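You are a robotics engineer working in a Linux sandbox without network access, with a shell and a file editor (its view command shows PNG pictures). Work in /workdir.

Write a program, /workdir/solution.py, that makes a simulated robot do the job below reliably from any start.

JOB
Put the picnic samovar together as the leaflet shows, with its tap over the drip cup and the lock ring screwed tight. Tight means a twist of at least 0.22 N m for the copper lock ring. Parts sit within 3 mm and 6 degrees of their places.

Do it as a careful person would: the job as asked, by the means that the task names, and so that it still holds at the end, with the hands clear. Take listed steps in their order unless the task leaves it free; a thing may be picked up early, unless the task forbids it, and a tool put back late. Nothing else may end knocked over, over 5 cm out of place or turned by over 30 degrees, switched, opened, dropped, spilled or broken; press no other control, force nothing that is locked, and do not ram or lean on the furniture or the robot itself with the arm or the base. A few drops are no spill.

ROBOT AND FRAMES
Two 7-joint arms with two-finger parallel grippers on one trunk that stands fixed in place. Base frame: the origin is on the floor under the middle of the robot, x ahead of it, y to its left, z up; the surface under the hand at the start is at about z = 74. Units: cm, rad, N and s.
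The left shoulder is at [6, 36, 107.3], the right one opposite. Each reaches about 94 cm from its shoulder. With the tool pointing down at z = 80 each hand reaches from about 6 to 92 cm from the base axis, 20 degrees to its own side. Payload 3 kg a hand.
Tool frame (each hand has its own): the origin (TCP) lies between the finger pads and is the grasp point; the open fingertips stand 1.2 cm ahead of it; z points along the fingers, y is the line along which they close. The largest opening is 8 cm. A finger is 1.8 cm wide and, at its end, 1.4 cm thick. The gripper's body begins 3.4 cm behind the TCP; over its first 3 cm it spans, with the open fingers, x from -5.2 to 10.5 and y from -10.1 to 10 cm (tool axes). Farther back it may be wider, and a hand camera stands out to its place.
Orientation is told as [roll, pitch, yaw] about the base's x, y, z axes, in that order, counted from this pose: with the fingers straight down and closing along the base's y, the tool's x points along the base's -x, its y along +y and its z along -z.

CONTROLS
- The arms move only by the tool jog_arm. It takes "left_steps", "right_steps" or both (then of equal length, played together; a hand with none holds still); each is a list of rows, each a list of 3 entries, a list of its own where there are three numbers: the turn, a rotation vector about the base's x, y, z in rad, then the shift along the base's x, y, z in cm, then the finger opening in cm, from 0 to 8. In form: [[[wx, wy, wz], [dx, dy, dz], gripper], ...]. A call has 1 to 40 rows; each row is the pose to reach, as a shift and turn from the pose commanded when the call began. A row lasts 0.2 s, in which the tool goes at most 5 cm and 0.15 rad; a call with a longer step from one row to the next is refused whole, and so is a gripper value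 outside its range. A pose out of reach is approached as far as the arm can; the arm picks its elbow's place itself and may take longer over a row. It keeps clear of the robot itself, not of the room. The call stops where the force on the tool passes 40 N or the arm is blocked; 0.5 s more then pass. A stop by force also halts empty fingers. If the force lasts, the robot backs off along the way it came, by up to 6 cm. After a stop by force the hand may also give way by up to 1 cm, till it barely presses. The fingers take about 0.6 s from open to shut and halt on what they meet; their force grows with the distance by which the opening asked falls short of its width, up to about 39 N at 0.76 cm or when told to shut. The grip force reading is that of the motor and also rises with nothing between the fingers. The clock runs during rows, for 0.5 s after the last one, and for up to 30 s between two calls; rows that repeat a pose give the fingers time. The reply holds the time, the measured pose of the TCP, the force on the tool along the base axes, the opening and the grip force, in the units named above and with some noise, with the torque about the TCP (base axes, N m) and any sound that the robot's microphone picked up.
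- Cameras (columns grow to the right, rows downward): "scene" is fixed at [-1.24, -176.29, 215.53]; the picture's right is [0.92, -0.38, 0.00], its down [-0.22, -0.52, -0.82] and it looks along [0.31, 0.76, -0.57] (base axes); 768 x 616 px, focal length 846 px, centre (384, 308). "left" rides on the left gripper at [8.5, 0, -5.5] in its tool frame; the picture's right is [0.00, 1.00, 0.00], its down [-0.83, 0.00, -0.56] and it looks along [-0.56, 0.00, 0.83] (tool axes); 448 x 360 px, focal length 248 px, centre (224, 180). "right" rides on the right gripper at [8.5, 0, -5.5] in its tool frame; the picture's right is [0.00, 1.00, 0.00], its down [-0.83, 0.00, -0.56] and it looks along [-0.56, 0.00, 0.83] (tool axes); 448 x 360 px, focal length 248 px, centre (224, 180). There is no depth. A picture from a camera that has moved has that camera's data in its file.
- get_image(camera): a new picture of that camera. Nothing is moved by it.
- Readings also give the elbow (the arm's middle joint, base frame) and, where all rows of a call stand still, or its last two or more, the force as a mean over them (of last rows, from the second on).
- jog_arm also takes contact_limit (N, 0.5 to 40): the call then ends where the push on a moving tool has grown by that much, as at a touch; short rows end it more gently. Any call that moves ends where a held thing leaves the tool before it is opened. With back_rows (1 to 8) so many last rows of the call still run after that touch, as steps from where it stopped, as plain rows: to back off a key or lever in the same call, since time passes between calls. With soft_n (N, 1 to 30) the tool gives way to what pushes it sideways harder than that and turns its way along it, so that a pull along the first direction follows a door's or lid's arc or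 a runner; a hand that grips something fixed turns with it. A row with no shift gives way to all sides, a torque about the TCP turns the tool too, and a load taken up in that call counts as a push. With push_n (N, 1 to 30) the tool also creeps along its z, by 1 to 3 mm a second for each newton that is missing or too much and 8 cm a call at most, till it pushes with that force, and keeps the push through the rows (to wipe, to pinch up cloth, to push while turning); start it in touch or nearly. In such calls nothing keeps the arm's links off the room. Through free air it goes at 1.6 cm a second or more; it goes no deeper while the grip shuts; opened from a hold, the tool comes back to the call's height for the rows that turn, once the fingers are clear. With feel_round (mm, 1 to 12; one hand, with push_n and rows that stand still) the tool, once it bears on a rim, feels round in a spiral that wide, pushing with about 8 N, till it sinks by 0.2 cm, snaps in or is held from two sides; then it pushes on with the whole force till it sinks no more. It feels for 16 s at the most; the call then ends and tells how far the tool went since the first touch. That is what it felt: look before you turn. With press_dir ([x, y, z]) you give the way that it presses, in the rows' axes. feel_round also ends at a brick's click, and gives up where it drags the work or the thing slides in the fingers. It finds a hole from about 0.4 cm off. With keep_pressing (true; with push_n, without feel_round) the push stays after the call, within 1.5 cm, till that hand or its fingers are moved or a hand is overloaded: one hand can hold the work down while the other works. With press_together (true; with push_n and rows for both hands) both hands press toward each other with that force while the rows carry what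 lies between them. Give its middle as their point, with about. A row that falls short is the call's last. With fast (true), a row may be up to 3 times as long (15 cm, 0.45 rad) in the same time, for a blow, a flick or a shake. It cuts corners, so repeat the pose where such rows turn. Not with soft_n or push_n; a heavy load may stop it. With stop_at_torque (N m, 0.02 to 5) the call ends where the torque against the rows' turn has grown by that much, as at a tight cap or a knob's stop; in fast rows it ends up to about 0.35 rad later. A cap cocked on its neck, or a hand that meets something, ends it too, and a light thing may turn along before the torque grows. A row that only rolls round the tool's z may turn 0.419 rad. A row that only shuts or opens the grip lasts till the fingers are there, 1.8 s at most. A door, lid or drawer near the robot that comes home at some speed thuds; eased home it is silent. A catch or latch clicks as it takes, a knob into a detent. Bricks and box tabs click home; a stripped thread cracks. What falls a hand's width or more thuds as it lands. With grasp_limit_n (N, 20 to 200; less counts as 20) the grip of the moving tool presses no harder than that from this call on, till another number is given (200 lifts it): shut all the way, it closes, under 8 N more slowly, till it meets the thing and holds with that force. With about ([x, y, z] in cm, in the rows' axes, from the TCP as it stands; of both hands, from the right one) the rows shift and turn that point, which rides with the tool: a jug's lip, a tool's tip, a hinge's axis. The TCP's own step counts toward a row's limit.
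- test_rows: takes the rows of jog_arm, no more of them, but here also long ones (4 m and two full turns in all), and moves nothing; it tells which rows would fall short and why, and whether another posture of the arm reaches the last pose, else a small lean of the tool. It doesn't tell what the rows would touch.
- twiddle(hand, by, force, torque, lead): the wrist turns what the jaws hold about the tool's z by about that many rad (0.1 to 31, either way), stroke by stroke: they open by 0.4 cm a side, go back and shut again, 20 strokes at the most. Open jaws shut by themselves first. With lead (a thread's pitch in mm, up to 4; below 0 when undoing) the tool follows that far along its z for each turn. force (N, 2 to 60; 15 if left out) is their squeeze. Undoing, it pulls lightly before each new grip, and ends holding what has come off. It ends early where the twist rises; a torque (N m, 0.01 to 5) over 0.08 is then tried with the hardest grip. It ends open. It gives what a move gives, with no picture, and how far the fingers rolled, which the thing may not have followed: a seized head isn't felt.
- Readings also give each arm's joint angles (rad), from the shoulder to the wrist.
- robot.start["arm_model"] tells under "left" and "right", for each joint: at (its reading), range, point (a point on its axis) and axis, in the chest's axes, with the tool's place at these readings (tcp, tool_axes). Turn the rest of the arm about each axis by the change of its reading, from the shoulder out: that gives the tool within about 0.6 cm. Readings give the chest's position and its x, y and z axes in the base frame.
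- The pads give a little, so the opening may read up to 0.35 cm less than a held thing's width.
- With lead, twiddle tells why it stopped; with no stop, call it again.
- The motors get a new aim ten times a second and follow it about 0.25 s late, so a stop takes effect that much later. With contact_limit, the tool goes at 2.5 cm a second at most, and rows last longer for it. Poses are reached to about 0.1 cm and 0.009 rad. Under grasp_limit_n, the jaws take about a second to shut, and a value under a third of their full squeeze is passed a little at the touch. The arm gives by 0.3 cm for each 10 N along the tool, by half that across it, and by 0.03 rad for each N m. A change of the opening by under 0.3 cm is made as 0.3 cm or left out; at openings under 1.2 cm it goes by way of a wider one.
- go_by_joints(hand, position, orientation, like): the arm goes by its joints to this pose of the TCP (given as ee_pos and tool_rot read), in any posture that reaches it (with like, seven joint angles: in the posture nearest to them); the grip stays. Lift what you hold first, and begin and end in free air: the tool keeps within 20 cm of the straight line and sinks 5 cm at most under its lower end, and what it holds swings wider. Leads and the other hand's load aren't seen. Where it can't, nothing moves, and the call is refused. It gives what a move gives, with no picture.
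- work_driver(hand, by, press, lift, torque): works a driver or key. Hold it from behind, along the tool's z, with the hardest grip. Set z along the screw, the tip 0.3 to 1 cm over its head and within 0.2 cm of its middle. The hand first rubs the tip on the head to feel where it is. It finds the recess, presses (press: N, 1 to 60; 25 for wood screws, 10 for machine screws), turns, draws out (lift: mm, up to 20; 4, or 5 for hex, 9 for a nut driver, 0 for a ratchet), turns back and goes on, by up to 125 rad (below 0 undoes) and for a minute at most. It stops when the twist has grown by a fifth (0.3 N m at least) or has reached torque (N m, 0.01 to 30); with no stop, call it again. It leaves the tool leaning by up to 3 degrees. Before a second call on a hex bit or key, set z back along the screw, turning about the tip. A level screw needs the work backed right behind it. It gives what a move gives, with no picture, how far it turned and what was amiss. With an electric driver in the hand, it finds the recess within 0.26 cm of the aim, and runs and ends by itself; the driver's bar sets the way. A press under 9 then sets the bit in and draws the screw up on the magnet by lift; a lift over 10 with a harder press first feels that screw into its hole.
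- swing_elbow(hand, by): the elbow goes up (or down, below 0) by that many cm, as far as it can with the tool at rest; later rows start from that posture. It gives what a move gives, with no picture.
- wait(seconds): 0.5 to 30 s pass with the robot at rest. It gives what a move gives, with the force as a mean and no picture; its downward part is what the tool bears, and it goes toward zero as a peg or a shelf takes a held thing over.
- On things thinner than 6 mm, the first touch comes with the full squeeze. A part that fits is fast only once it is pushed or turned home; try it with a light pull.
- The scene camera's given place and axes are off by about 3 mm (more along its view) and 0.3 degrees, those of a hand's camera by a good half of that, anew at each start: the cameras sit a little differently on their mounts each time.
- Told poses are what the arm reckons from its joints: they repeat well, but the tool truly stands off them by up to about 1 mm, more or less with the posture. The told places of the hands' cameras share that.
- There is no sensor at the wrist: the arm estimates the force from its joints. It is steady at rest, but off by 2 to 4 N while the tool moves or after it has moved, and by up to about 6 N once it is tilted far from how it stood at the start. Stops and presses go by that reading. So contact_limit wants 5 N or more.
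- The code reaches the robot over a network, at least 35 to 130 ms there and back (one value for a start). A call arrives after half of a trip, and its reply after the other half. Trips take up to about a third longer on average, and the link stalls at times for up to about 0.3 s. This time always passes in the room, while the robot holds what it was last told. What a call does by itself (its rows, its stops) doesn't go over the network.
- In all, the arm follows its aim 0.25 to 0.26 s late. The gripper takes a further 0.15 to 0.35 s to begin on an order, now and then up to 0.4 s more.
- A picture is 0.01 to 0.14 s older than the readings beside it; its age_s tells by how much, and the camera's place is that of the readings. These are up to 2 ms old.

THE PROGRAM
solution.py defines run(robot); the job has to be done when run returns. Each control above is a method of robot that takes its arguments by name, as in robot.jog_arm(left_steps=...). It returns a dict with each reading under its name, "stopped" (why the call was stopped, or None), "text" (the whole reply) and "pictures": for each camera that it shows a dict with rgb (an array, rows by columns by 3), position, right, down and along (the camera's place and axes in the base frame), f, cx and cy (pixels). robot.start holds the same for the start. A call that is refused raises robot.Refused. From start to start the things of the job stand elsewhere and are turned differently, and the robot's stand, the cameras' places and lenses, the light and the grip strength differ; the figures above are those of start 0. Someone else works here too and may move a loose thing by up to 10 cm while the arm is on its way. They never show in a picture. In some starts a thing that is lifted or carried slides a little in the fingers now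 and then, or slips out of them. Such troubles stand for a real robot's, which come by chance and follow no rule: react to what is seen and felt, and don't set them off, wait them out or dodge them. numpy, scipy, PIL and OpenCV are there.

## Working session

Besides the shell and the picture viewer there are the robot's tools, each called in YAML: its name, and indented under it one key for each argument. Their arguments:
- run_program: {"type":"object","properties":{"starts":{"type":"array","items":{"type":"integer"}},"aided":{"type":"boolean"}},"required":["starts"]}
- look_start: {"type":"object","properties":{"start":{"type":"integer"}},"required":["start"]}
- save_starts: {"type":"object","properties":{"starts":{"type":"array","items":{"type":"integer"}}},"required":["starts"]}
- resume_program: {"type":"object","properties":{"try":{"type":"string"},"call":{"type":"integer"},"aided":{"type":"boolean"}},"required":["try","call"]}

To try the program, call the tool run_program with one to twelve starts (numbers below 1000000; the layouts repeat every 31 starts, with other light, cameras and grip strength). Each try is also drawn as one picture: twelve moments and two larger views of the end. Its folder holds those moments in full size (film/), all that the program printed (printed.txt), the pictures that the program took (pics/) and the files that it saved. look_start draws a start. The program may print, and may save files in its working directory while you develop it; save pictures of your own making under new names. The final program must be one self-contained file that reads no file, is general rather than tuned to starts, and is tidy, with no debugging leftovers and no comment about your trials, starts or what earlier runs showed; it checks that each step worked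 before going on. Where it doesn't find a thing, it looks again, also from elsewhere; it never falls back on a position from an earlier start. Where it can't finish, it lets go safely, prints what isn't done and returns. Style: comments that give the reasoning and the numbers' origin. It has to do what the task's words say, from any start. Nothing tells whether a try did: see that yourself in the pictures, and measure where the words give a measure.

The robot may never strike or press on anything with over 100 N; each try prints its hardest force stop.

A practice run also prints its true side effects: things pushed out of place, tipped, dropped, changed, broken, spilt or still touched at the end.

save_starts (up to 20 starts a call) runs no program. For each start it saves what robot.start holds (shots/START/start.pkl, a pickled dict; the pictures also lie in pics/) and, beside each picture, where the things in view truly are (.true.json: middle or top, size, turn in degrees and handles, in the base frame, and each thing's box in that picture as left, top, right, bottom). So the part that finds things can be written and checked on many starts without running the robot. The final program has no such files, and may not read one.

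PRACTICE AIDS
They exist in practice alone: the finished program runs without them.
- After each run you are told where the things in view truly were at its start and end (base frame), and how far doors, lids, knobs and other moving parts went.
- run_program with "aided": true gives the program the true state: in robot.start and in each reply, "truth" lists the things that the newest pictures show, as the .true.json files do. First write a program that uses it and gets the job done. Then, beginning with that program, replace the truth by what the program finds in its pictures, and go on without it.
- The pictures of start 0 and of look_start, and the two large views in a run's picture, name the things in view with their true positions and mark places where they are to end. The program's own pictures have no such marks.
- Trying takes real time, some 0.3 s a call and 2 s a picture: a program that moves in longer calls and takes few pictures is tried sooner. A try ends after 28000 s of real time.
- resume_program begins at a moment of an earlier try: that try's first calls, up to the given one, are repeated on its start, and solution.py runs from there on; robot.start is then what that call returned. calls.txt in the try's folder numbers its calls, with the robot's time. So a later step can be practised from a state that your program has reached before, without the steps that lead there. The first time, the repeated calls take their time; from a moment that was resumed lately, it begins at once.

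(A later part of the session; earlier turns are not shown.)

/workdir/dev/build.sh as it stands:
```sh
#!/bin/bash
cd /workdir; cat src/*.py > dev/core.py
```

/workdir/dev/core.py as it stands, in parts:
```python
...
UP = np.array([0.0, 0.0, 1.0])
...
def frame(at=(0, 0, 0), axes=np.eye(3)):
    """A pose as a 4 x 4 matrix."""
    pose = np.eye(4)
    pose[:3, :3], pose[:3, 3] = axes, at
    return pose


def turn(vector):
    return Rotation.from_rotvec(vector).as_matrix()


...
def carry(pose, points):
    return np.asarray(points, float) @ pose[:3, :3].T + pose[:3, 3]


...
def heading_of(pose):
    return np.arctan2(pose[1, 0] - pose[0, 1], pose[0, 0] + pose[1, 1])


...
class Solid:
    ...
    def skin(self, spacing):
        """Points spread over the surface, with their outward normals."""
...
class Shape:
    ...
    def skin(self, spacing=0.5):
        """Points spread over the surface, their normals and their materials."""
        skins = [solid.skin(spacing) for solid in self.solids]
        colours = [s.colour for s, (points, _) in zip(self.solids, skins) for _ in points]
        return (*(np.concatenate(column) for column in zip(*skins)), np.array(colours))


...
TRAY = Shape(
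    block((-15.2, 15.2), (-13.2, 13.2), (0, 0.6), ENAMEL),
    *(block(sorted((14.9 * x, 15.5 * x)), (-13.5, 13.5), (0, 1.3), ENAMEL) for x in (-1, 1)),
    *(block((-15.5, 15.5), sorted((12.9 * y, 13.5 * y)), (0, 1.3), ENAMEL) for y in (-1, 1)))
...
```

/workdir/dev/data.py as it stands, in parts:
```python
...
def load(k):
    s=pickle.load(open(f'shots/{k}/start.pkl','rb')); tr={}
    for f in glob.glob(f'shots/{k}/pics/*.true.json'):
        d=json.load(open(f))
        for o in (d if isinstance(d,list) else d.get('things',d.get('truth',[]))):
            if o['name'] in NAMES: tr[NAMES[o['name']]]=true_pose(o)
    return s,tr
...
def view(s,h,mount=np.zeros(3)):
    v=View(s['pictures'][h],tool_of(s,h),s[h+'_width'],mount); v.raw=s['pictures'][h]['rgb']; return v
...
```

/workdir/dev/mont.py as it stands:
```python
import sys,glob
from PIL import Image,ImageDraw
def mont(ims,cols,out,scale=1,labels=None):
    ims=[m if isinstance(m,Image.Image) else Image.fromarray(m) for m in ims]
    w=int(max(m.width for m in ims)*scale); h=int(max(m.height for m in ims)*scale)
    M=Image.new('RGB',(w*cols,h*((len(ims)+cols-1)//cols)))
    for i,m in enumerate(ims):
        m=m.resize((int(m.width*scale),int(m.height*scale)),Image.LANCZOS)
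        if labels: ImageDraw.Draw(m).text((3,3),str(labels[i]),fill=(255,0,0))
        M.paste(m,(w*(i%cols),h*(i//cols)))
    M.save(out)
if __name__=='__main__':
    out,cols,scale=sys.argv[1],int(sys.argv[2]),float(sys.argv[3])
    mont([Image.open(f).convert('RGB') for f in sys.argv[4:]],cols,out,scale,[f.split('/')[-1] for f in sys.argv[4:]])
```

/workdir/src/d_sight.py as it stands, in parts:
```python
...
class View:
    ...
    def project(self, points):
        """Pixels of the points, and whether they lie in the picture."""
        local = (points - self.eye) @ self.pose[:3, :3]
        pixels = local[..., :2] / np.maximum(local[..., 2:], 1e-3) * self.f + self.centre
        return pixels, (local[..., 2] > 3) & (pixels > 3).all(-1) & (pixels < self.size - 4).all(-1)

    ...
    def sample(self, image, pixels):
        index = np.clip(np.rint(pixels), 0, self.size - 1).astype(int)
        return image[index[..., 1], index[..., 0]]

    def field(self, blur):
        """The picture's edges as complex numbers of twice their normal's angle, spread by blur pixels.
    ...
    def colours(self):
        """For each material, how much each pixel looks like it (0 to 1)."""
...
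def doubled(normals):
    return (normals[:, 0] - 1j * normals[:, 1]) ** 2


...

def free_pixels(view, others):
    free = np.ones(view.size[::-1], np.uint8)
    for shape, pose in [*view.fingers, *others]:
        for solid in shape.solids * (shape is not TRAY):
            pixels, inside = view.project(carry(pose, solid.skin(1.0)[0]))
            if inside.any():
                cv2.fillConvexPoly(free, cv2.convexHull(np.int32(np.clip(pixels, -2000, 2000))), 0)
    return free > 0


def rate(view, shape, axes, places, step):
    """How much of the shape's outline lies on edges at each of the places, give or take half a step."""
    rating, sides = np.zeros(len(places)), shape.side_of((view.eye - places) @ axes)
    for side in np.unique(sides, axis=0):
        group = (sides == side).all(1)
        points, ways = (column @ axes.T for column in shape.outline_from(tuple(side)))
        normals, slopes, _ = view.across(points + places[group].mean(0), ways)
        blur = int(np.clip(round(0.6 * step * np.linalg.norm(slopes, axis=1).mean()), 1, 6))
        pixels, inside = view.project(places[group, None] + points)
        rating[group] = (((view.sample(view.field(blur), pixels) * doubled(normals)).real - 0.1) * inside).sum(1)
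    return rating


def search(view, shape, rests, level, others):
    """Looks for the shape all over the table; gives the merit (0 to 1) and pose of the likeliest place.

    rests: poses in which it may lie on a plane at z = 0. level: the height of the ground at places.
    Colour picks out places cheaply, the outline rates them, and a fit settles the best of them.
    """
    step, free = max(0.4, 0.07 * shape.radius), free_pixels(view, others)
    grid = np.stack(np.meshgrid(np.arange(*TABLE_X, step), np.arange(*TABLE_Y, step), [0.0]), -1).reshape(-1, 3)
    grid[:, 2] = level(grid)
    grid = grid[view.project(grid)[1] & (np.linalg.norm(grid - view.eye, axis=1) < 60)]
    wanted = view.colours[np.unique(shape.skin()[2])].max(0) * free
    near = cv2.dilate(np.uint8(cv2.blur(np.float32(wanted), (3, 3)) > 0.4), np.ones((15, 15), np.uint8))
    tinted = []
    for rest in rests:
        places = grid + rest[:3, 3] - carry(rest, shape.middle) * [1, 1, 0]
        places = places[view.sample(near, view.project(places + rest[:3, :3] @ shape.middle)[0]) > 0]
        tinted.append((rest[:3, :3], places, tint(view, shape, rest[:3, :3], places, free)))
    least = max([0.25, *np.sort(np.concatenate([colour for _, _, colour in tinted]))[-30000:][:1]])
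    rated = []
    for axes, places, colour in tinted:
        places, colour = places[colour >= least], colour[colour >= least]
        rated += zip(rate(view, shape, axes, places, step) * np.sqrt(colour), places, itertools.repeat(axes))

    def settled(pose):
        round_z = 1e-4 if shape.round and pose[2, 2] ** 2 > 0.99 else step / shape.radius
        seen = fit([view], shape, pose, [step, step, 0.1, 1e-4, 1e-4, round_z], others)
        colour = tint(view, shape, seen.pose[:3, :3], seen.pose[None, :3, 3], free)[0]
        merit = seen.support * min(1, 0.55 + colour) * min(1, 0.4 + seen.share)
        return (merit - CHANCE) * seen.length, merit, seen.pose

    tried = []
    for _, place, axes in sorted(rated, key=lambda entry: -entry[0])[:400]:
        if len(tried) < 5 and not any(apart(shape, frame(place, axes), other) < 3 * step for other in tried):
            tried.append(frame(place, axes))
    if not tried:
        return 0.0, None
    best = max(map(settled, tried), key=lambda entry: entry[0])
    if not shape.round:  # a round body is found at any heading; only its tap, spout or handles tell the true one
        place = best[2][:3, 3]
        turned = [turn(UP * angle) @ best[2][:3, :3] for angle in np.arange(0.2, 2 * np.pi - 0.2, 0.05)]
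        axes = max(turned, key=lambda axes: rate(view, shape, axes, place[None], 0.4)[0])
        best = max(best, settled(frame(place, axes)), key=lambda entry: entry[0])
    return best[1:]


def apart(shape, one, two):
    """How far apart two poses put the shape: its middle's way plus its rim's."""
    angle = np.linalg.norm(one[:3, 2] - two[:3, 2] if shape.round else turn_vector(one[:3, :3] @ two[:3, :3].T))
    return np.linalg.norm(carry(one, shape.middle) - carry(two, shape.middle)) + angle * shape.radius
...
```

View /workdir/dev/a.png

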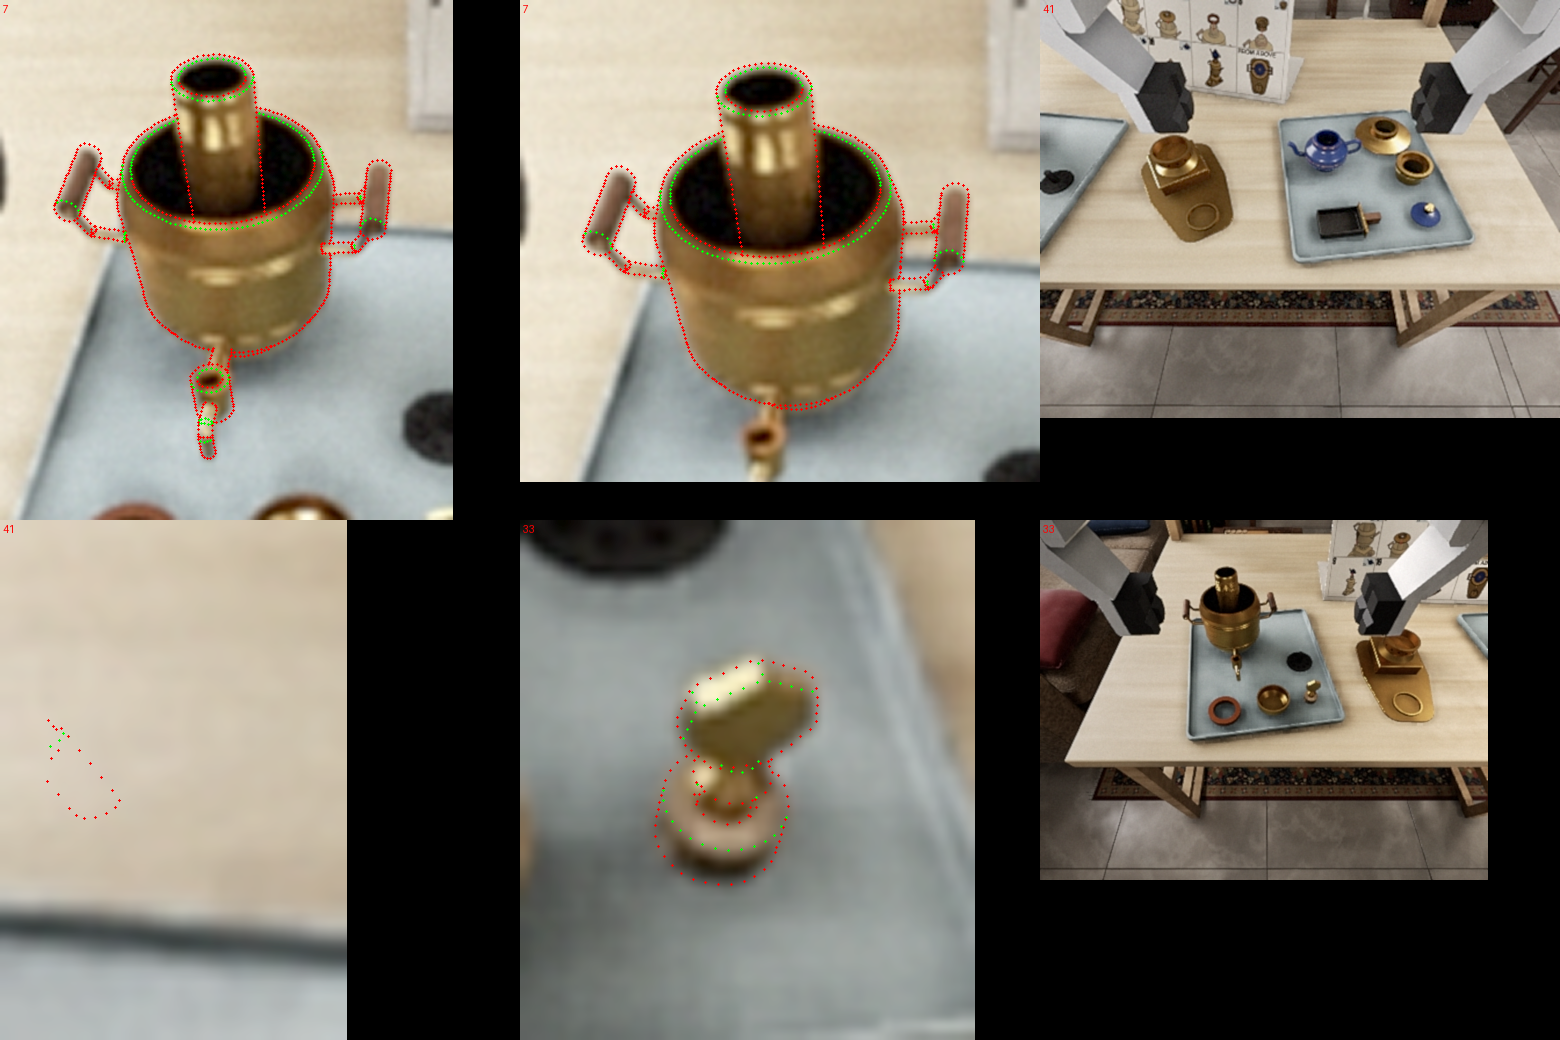

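```bash
cd /workdir && python3 - <<'E'
s=open('src/d_sight.py').read()
a=s.index('def free_pixels('); b=s.index('def rate(')
s=s[:a]+'''def painted(view, things):
    """The pixels that the things cover, each solid taken as convex."""
    mask = np.zeros(view.size[::-1], np.uint8)
    for shape, pose in things:
        for solid in shape.solids * (shape is not TRAY):
            pixels, inside = view.project(carry(pose, solid.skin(0.7)[0]))
            if inside.any():
                cv2.fillConvexPoly(mask, cv2.convexHull(np.int32(np.clip(pixels + 0.5, -2000, 2000))), 1)
    return mask


def coloured_area(view, shape, pose, free):
    """The area (cm2) in which the picture has the shape's colours, less that in which it has not."""
    covered = (painted(view, [(shape, pose)]) > 0) & free
    scale = np.linalg.norm(carry(pose, shape.middle) - view.eye) / view.f
    return (view.colours[np.unique(shape.skin()[2])].max(0)[covered] - 0.35).sum() * scale ** 2


'''+s[b:]
s=s.replace("def rate(view, shape, axes, places, step):","def rate(view, shape, axes, places, step, free):")
s=s.replace('''        rating[group] = (((view.sample(view.field(blur), pixels) * doubled(normals)).real - 0.1) * inside).sum(1)
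''','''        match = (view.sample(view.field(blur), pixels) * doubled(normals)).real - 0.1
        rating[group] = (match * (inside & view.sample(free, pixels))).sum(1)
''')
s=s.replace("    step, free = max(0.4, 0.07 * shape.radius), free_pixels(view, others)\n","    step = max(0.4, 0.07 * shape.radius)\n    free = cv2.dilate(painted(view, [*view.fingers, *others]), np.ones((5, 5), np.uint8)) == 0\n")
s=s.replace("rate(view, shape, axes, places, step) *","rate(view, shape, axes, places, step, free) *").replace("len(tried) < 5","len(tried) < 6")
a=s.index('    if not shape.round:  # a round body'); b=s.index('    return best[1:]')
s=s[:a]+'''    if not shape.round:
        # A round body is found at any heading; only the tap, spout or handles tell the true one. These
        # are thin, so their colour is counted too: a cm2 of it like the 15 edge points round it.
        pose = best[2]
        turned = [frame(pose[:3, 3], turn(UP * angle) @ pose[:3, :3]) for angle in np.arange(0.2, 6.1, 0.05)]
        likeliest = max(turned, key=lambda other: rate(view, shape, other[:3, :3], pose[None, :3, 3], 0.4, free)[0])
        reverse = frame(pose[:3, 3], turn(UP * np.pi) @ pose[:3, :3])
        rivals = [best, settled(likeliest), settled(reverse)]
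        best = max((entry for entry in rivals if entry[1] > 0.75 * best[1]), default=best,
                   key=lambda entry: entry[0] + 15 * coloured_area(view, shape, entry[2], free))
'''+s[b:]
open('src/d_sight.py','w').write(s)
E
sh dev/build.sh
(OMP_NUM_THREADS=1 python3 dev/tsearch.py "range(20)" > /tmp/s1 2>&1 & OMP_NUM_THREADS=1 python3 dev/tsearch.py "range(31,51)" > /tmp/s2 2>&1; wait); cat /tmp/s1 /tmp/s2 | grep -e '!' -e '?' -e rror
```

```text
0 18 tank 0.64/46.11!! key 0.70/0.10
1 17 tank 0.61/46.27!! key 0.66/0.12
2 18 tank 0.57/46.25!! key 0.63/0.11
3 17 tank 0.59/46.08(s0.8)!! key 0.73/0.15
4 18 tank 0.59/46.06!! key 0.70/0.05
5 16 tank 0.55/46.21!! key 0.58/0.14
6 19 tank 0.62/46.31!! key 0.69/0.14
7 19 tank 0.51/46.31!! key 0.61/0.50
8 14 tank 0.17/33.03(s0.4) cup 0.63/0.93!! grate 0.19/52.46!! key 0.33/26.34!!
9 17 tank 0.51/46.05!! lid 0.32/70.40!! crown 0.60/0.90!! key 0.62/0.16
10 17 tank 0.58/46.30!! key 0.68/0.23
11 19 tank 0.59/46.33!! key 0.66/0.26
12 16 tank 0.61/46.28!! key 0.68/0.20
13 16 tank 0.57/46.34!! key 0.45/0.39
14 17 tank 0.58/46.28!! lid 0.35/72.85!! crown 0.42/71.71!! key 0.59/0.19
15 18 tank 0.52/46.21(s0.8)!! key 0.68/0.06
16 17 tank 0.54/45.86(s0.8)!! key 0.57/0.24
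17 15 tank 0.58/46.18!! key 0.67/0.26
18 16 tank 0.59/46.33!! key 0.60/0.11
19 15 tank 0.59/46.19!! key 0.55/0.22
31 19 tank 0.58/46.50!! key 0.60/0.36
32 15 tank 0.61/46.32!! lid 0.28/67.29!! drawer 0.58/1.02(s0.7)!! crown 0.43/68.24!! key 0.66/0.23
33 18 tank 0.52/46.28!! key 0.58/0.50
34 16 tank 0.47/45.34(s0.8)!! key 0.64/0.11
35 19 tank 0.51/45.94(s0.7)!! key 0.62/0.13
36 19 tank 0.60/46.45!! key 0.60/0.14
37 16 tank 0.59/46.22!! lid 0.26/71.37!! pot none s0.4 drawer 0.40/34.71(s0.7)!! crown 0.43/70.23!! key 0.59/0.28
38 20 tank 0.63/46.35!! lid 0.28/9.98!! pot 0.56/0.87!! crown 0.64/1.24!! cover 0.70/0.92!! key 0.65/0.22
39 15 tank 0.59/46.26!! key 0.59/0.27
40 19 tank 0.60/46.29!! key 0.65/0.06
41 19 tank 0.57/46.70!! ring 0.88/0.83!! grate 0.67/0.98!! key 0.59/1.02!!
42 15 tank 0.64/45.94!! key 0.70/0.22
43 17 tank 0.63/46.04!! key 0.66/0.26
44 18 tank 0.58/46.14(s0.7)!! lid 0.35/9.85(s0.8)!! pot 0.58/0.87!! crown 0.76/0.94!! key 0.69/0.25
45 17 tank 0.58/46.31!! key 0.65/0.05
46 15 tank 0.59/46.37!! lid 0.28/66.18!! pot none s0.1 drawer 0.37/32.47!! crown 0.52/65.62(s0.8)!! key 0.70/0.35
47 15 tank 0.56/46.48!! key 0.68/0.42
48 16 tank 0.59/46.37!! key 0.65/0.23
49 17 tank 0.58/46.33!! key 0.63/0.21
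50 16 tank 0.56/46.26!! key 0.52/0.27
```

```bash
cd /workdir && python3 - <<'E'
s=open('src/d_sight.py').read()
s=s.replace('''def coloured_area(view, shape, pose, free):
    """The area (cm2) in which the picture has the shape's colours, less that in which it has not."""
    covered = (painted(view, [(shape, pose)]) > 0) & free
    scale = np.linalg.norm(carry(pose, shape.middle) - view.eye) / view.f
    return (view.colours[np.unique(shape.skin()[2])].max(0)[covered] - 0.35).sum() * scale ** 2
''','''def coloured_pixels(view, shape, pose, free):
    """How many of the pixels that the shape would cover have its colours, less a toll for each."""
    covered = (painted(view, [(shape, pose)]) > 0) & free
    return (view.colours[np.unique(shape.skin()[2])].max(0)[covered] - 0.3).sum()
''')
s=s.replace("        rivals = [best, settled(likeliest), settled(reverse)]\n","        rivals = [best, settled(likeliest), settled(reverse)]\n        worth = 15 * (np.linalg.norm(pose[:3, 3] - view.eye) / view.f) ** 2\n").replace("15 * coloured_area(","worth * coloured_pixels(")
open('src/d_sight.py','w').write(s)
E
sh dev/build.sh
(OMP_NUM_THREADS=1 python3 dev/tsearch.py "range(20)" > /tmp/s1 2>&1 & OMP_NUM_THREADS=1 python3 dev/tsearch.py "range(31,51)" > /tmp/s2 2>&1; wait); cat /tmp/s1 /tmp/s2 | grep -e '!' -e '?' -e rror
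```

```text
8 14 tank 0.17/33.03(s0.4) cup 0.63/0.93!! grate 0.19/52.46!! key 0.33/26.34!!
9 15 tank 0.47/0.47 lid 0.32/70.40!! crown 0.60/0.90!! key 0.62/0.16
14 17 tank 0.58/0.40 lid 0.35/72.85!! crown 0.42/71.71!! key 0.59/0.19
16 17 tank 0.54/45.86(s0.8)!! key 0.57/0.24
32 15 tank 0.61/0.16 lid 0.28/67.29!! drawer 0.58/1.02(s0.7)!! crown 0.43/68.24!! key 0.66/0.23
37 15 tank 0.54/0.43 lid 0.26/71.37!! pot none s0.4 drawer 0.40/34.71(s0.7)!! crown 0.43/70.23!! key 0.59/0.28
38 19 tank 0.61/0.25 lid 0.28/9.98!! pot 0.56/0.87!! crown 0.64/1.24!! cover 0.70/0.92!! key 0.65/0.22
41 19 tank 0.51/0.98!! ring 0.88/0.83!! grate 0.67/0.98!! key 0.59/1.02!!
44 18 tank 0.57/0.33(s0.7) lid 0.35/9.85(s0.8)!! pot 0.58/0.87!! crown 0.76/0.94!! key 0.69/0.25
46 16 tank 0.57/0.32 lid 0.28/66.18!! pot none s0.1 drawer 0.37/32.47!! crown 0.52/65.62(s0.8)!! key 0.70/0.35
47 16 tank 0.56/46.48!! key 0.68/0.42
```

```bash
cd /workdir && cat > dev/t.py <<'E'
from data import *
s,tr=load(0); print(list(s.keys())); print(s['arm_model']['left'] if not isinstance(s['arm_model']['left'],dict) else {k:(v if k!='joints' else v[:7]) for k,v in s['arm_model']['left'].items()})
for k in range(20):
    s,tr=load(k)
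    fr=[round(float(carry(tr[t],[(-15.5,13.5,0),(-15.5,-13.5,0)])[:,0].min()),1) for t in('trayL','trayR') if t in tr]
    print(k,s['chest position'],s['chest axes'][0],'tray fronts',fr,*[f"{n} {tr[n][:2,3]} {np.degrees(heading_of(tr[n])):.0f}" for n in('foot','tank','lid','trayL','trayR') if n in tr])
E
python3 dev/t.py; tail -30 runs/011*/printed.txt | cut -c1-260
```

```text
['stopped', 'text', 'time', 'left_ee_pos', 'left_tool_rot', 'left_contact_force', 'left_torque', 'left_width', 'left_gripper_force', 'left_joint angles', 'left_elbow', 'right_ee_pos', 'right_tool_rot', 'right_contact_force', 'right_torque', 'right_width', 'right_gripper_force', 'right_joint angles', 'right_elbow', 'chest position', 'chest axes', 'pictures', 'arm_model']
{'at': [0.13247, 0.07994, 0.08186, 2.16787, -0.00873, 0.89466, 0.21939], 'range': [[-2.86234, 2.86234], [-1.72788, 1.72788], [-2.86234, 2.86234], [0.10472, 3.03687], [-2.86234, 2.86234], [-0.57596, 3.12414], [-3.64774, 2.07694]], 'point': [[6.0, 36.0, 0.0], [6.0, 36.0, 0.0], [8.5, 35.67, 31.5], [16.54, 33.92, 30.84], [50.82, 26.35, 13.23], [50.82, 26.35, 13.23], [59.4, 24.44, 2.52]], 'axis': [[0.0, 0.0, -1.0], [0.132, 0.9912, 0.0], [-0.0792, 0.0105, -0.9968], [0.2123, 0.9772, -0.0065], [-0.761, 0.1695, 0.6262], [0.2176, 0.976, 0.0002], [0.0005, -0.0003, 1.0]], 'slides': [False, False, False, False, False, False, False], 'tcp': [59.4, 24.44, -7.48], 'tool_axes': [[-1.0, 0.0, 0.0005], [0.0, 1.0, 0.0003], [-0.0005, 0.0003, -1.0]]}
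0 [0.0, -0.01, 107.29] [1.0, -0.0004, 0.0] tray fronts [59.0, 57.3] foot [76.27 -0.22] -3 tank [80.77 32.15] -1 lid [ 82.3 -40.5] 3 trayL [74.7 28.3] -1 trayR [ 73.5 -35. ] 3
1 [-0.01, -0.02, 107.31] [1.0, -0.0004, 0.0] tray fronts [57.5, 57.6] foot [84.45 -7.46] -19 tank [79.07 23.55] 1 lid [ 84.  -46.1] 8 trayL [73.2 19.4] 1 trayR [ 74.8 -41.3] 8
2 [-0.01, -0.02, 107.31] [1.0, -0.0004, 0.0] tray fronts [58.1, 59.5] foot [76.48  0.13] -1 tank [80.64 32.4 ] 8 lid [ 84.8 -39. ] 4 trayL [75.3 27.6] 8 trayR [ 75.9 -33.7] 4
3 [-0.03, -0.0, 107.3] [1.0, -0.0004, 0.0] tray fronts [57.4, 58.8] foot [83.88  0.91] -18 tank [79.17 31.8 ] 2 lid [ 82.9 -39.7] -1 trayL [73.4 27.6] 2 trayR [ 74.5 -33.6] -1
4 [-0.0, 0.02, 107.3] [1.0, -0.0004, 0.0] tray fronts [57.5, 58.3] foot [73.88 -4.37] -1 tank [79.57 32.4 ] -2 lid [ 82.7 -39.6] -2 trayL [73.5 28.6] -2 trayR [ 74.3 -33.4] -2
5 [-0.01, 0.01, 107.29] [1.0, 0.0, 0.0] tray fronts [57.9, 56.9] foot [75.25 -2.31] -7 tank [80.27 30.85] -3 lid [ 81.5 -40.7] -6 trayL [74.1 27.2] -3 trayR [ 73.7 -33.8] -6
6 [0.01, -0.02, 107.3] [1.0, -0.0004, 0.0] tray fronts [62.6, 62.5] foot [ 81.32 -11.05] 16 tank [84.37 28.3 ] 2 lid [ 87.1 -46.6] -5 trayL [78.6 24. ] 2 trayR [ 79.1 -39.9] -5
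7 [0.0, -0.0, 107.29] [1.0, -0.0004, 0.0] tray fronts [61.7, 61.8] foot [85.07  8.69] 4 tank [84.56 35.75] -5 lid [ 86.1 -36.7] 1 trayL [78.3 32.3] -5 trayR [ 77.5 -30.8] 1
8 [-0.01, 0.02, 107.3] [1.0, -0.0004, 0.0] tray fronts [60.2] foot [72.77  4.64] 13 tank [80.36 42.05] -5 lid [ 84.6 -34. ] -3 trayR [ 76.4 -27.5] -3
9 [0.0, -0.0, 107.3] [1.0, -0.0004, 0.0] tray fronts [57.4] foot [78.42  0.15] -16 tank [79.75 32.5 ] 6 lid [ 81.3 -42.8] -5 trayL [74.2 27.9] 6
10 [-0.0, 0.0, 107.3] [1.0, -0.0004, 0.0] tray fronts [62.4, 62.6] foot [79.92  3.79] 30 tank [85.85 35.65] -7 lid [ 88.7 -32.6] 7 trayL [79.4 32.4] -7 trayR [ 79.6 -27.7] 7
11 [0.02, 0.0, 107.31] [1.0, -0.0004, 0.0] tray fronts [58.8, 57.0] foot [73.39 -6.87] -25 tank [80.57 29.05] -1 lid [ 82.2 -37.2] 4 trayL [74.5 25.2] -1 trayR [ 73.4 -31.8] 4
12 [0.01, 0.0, 107.3] [1.0, -0.0004, 0.0] tray fronts [57.2, 59.7] foot [83.57 -7.84] -13 tank [79.76 27.2 ] -4 lid [ 85.1 -38.5] 4 trayL [73.6 23.6] -4 trayR [ 76.1 -33.2] 4
13 [0.01, -0.01, 107.3] [1.0, 0.0, 0.0] tray fronts [57.1, 59.6] foot [ 78.76 -12.71] -14 tank [79.92 25.55] 11 lid [ 83.5 -47.8] 0 trayL [74.9 20.4] 11 trayR [ 75.1 -41.7] 0
14 [0.0, 0.01, 107.3] [1.0, -0.0004, 0.0] tray fronts [59.0] foot [ 79.19 -10.37] -12 tank [80.47 22.8 ] 0 lid [ 82.2 -53.2] -7 trayL [74.5 18.8] 0
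15 [-0.03, 0.0, 107.3] [1.0, -0.0004, 0.0] tray fronts [63.2, 62.4] foot [82.74 -9.92] 15 tank [85.07 25.25] 3 lid [ 86.8 -44.6] -3 trayL [79.4 20.9] 3 trayR [ 78.6 -38.3] -3
16 [-0.0, 0.01, 107.3] [1.0, 0.0, 0.0] tray fronts [58.6, 60.3] foot [84.37 -4.24] -13 tank [80.76 38.25] 5 lid [ 84.7 -34.5] -3 trayL [75.2 33.8] 5 trayR [ 76.5 -28. ] -3
17 [-0.0, -0.01, 107.3] [1.0, 0.0, 0.0] tray fronts [57.7, 58.8] foot [73.08 -6.55] -2 tank [80.07 30.85] -3 lid [ 83.1 -37.9] 1 trayL [73.9 27.2] -3 trayR [ 74.5 -32. ] 1
18 [-0.0, -0.01, 107.3] [1.0, 0.0, 0.0] tray fronts [63.2, 62.4] foot [79.32 -5.65] 16 tank [85.26 30.5 ] 4 lid [ 86.4 -41. ] 0 trayL [79.6 26.1] 4 trayR [ 77.9 -35. ] 0
19 [-0.0, 0.0, 107.3] [1.0, 0.0, 0.0] tray fronts [57.8, 60.0] foot [80.76 -5.46] -5 tank [80.15 29.3 ] 6 lid [ 84.7 -39.1] 2 trayL [74.6 24.7] 6 trayR [ 76.  -33.4] 2
grip       r 342.4 [64.07, -42.93, 77.51] [0.0, -0.206, 0.007] F [-3.4, 1.0, -0.1] T [-0.28, -0.08, 0.1] w 1.29 39.3  
lift       r 344.2 [64.0, -42.95, 80.51] [0.0, -0.206, 0.007] F [-3.6, -0.6, -1.9] T [-0.08, -0.28, 0.25] w 1.29 39.2  
   TRUE blue china cover [63.9, -43.1, 79.1] -87.0 0 [77.6, 80.6]
over       r 350.0 [76.42, -0.28, 105.58] [0.002, -0.201, 0.0] F [-2.8, 1.1, -0.3] T [-0.13, -0.24, 0.19] w 1.29 39.1  
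fix        r 351.2 [76.42, -0.3, 105.57] [0.002, -0.201, -0.009] F [-3.6, -0.2, 0.5] T [0.12, -0.3, 0.28] w 1.29 39.2  
   TRUE blue china cover [76.4, -0.4, 104.1] -87.0 0 [102.6, 105.7]
down       r 353.8 [76.43, -0.27, 104.08] [0.0, -0.201, 0.0] F [-3.0, 0.1, 0.4] T [-0.14, -0.24, 0.18] w 1.29 39.7 stopped in row 10 (right hand): the force on the tool changed by as much as was asked; the commanded pose now lies on the row's line, as far alon
   bottom at 22.029999999999987
   TRUE blue china cover [76.4, -0.3, 102.7] -87.0 0 [101.1, 104.2]
grip       r 355.4 [76.43, -0.27, 104.08] [0.0, -0.201, 0.0] F [-2.8, -0.3, -0.6] T [-0.1, -0.22, 0.16] w 3.5 0.1  
           r 356.3 [76.39, -0.31, 107.0] [0.0, -0.201, 0.0] F [-3.6, -0.4, -1.2] T [-0.13, -0.35, 0.05] w 3.5 0.0  
   TRUE samovar foot [72.1, 0.0, 77.0] -93.0 0 [74.0, 80.0]
   TRUE samovar tank [73.5, 0.2, 87.1] -100.0 0 [79.2, 95.0]
   TRUE blue china cover [76.4, -0.3, 102.6] -87.0 0 [101.1, 104.1]
   TRUE copper lock ring [76.4, -0.3, 93.1] -106.0 0 [92.5, 93.7]
   TRUE samovar tank tray [74.7, 28.3, 74.9] -91.0 0 [74.0, 75.8]
           r 358.9 [66.07, -17.92, 107.08] [-0.004, -0.197, 0.501] F [-2.6, -0.4, -0.3] T [0.09, -0.09, 0.05] w 3.5 0.0  
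   TRUE samovar foot [72.1, 0.0, 77.0] -93.0 0 [74.0, 80.0]
   TRUE ash drawer [76.1, -2.4, 75.4] -93.0 0 [74.4, 76.4]
   TRUE samovar tank [73.5, 0.2, 87.1] -100.0 0 [79.2, 95.0]
   TRUE samovar ring lid [76.4, -0.4, 91.2] -94.0 0 [89.9, 92.5]
   TRUE tap key [68.0, 1.3, 84.4] -100.0 0 [81.8, 87.0]
   TRUE brass drip cup [65.3, 0.3, 75.7] -91.0 0 [74.4, 77.0]
   TRUE samovar crown [76.4, -0.4, 95.2] -86.0 0 [93.7, 96.8]
   TRUE blue china cover [76.4, -0.3, 102.6] -87.0 0 [101.1, 104.1]
   TRUE blue china pot [76.4, -0.2, 98.8] -93.0 0 [95.9, 101.8]
   TRUE copper lock ring [76.4, -0.3, 93.1] -106.0 0 [92.5, 93.7]
   TRUE china teapot tray [73.5, -35.0, 74.7] -87.0 0 [74.0, 75.4]
   TRUE samovar tank tray [74.7, 28.3, 74.9] -91.0 0 [74.0, 75.8]
           r 360.1 [61.96, -14.08, 100.02] [-0.003, -0.501, 0.705] F [-2.7, 1.2, -0.6] T [-0.05, -0.11, -0.08] w 3.5 0.0  
```

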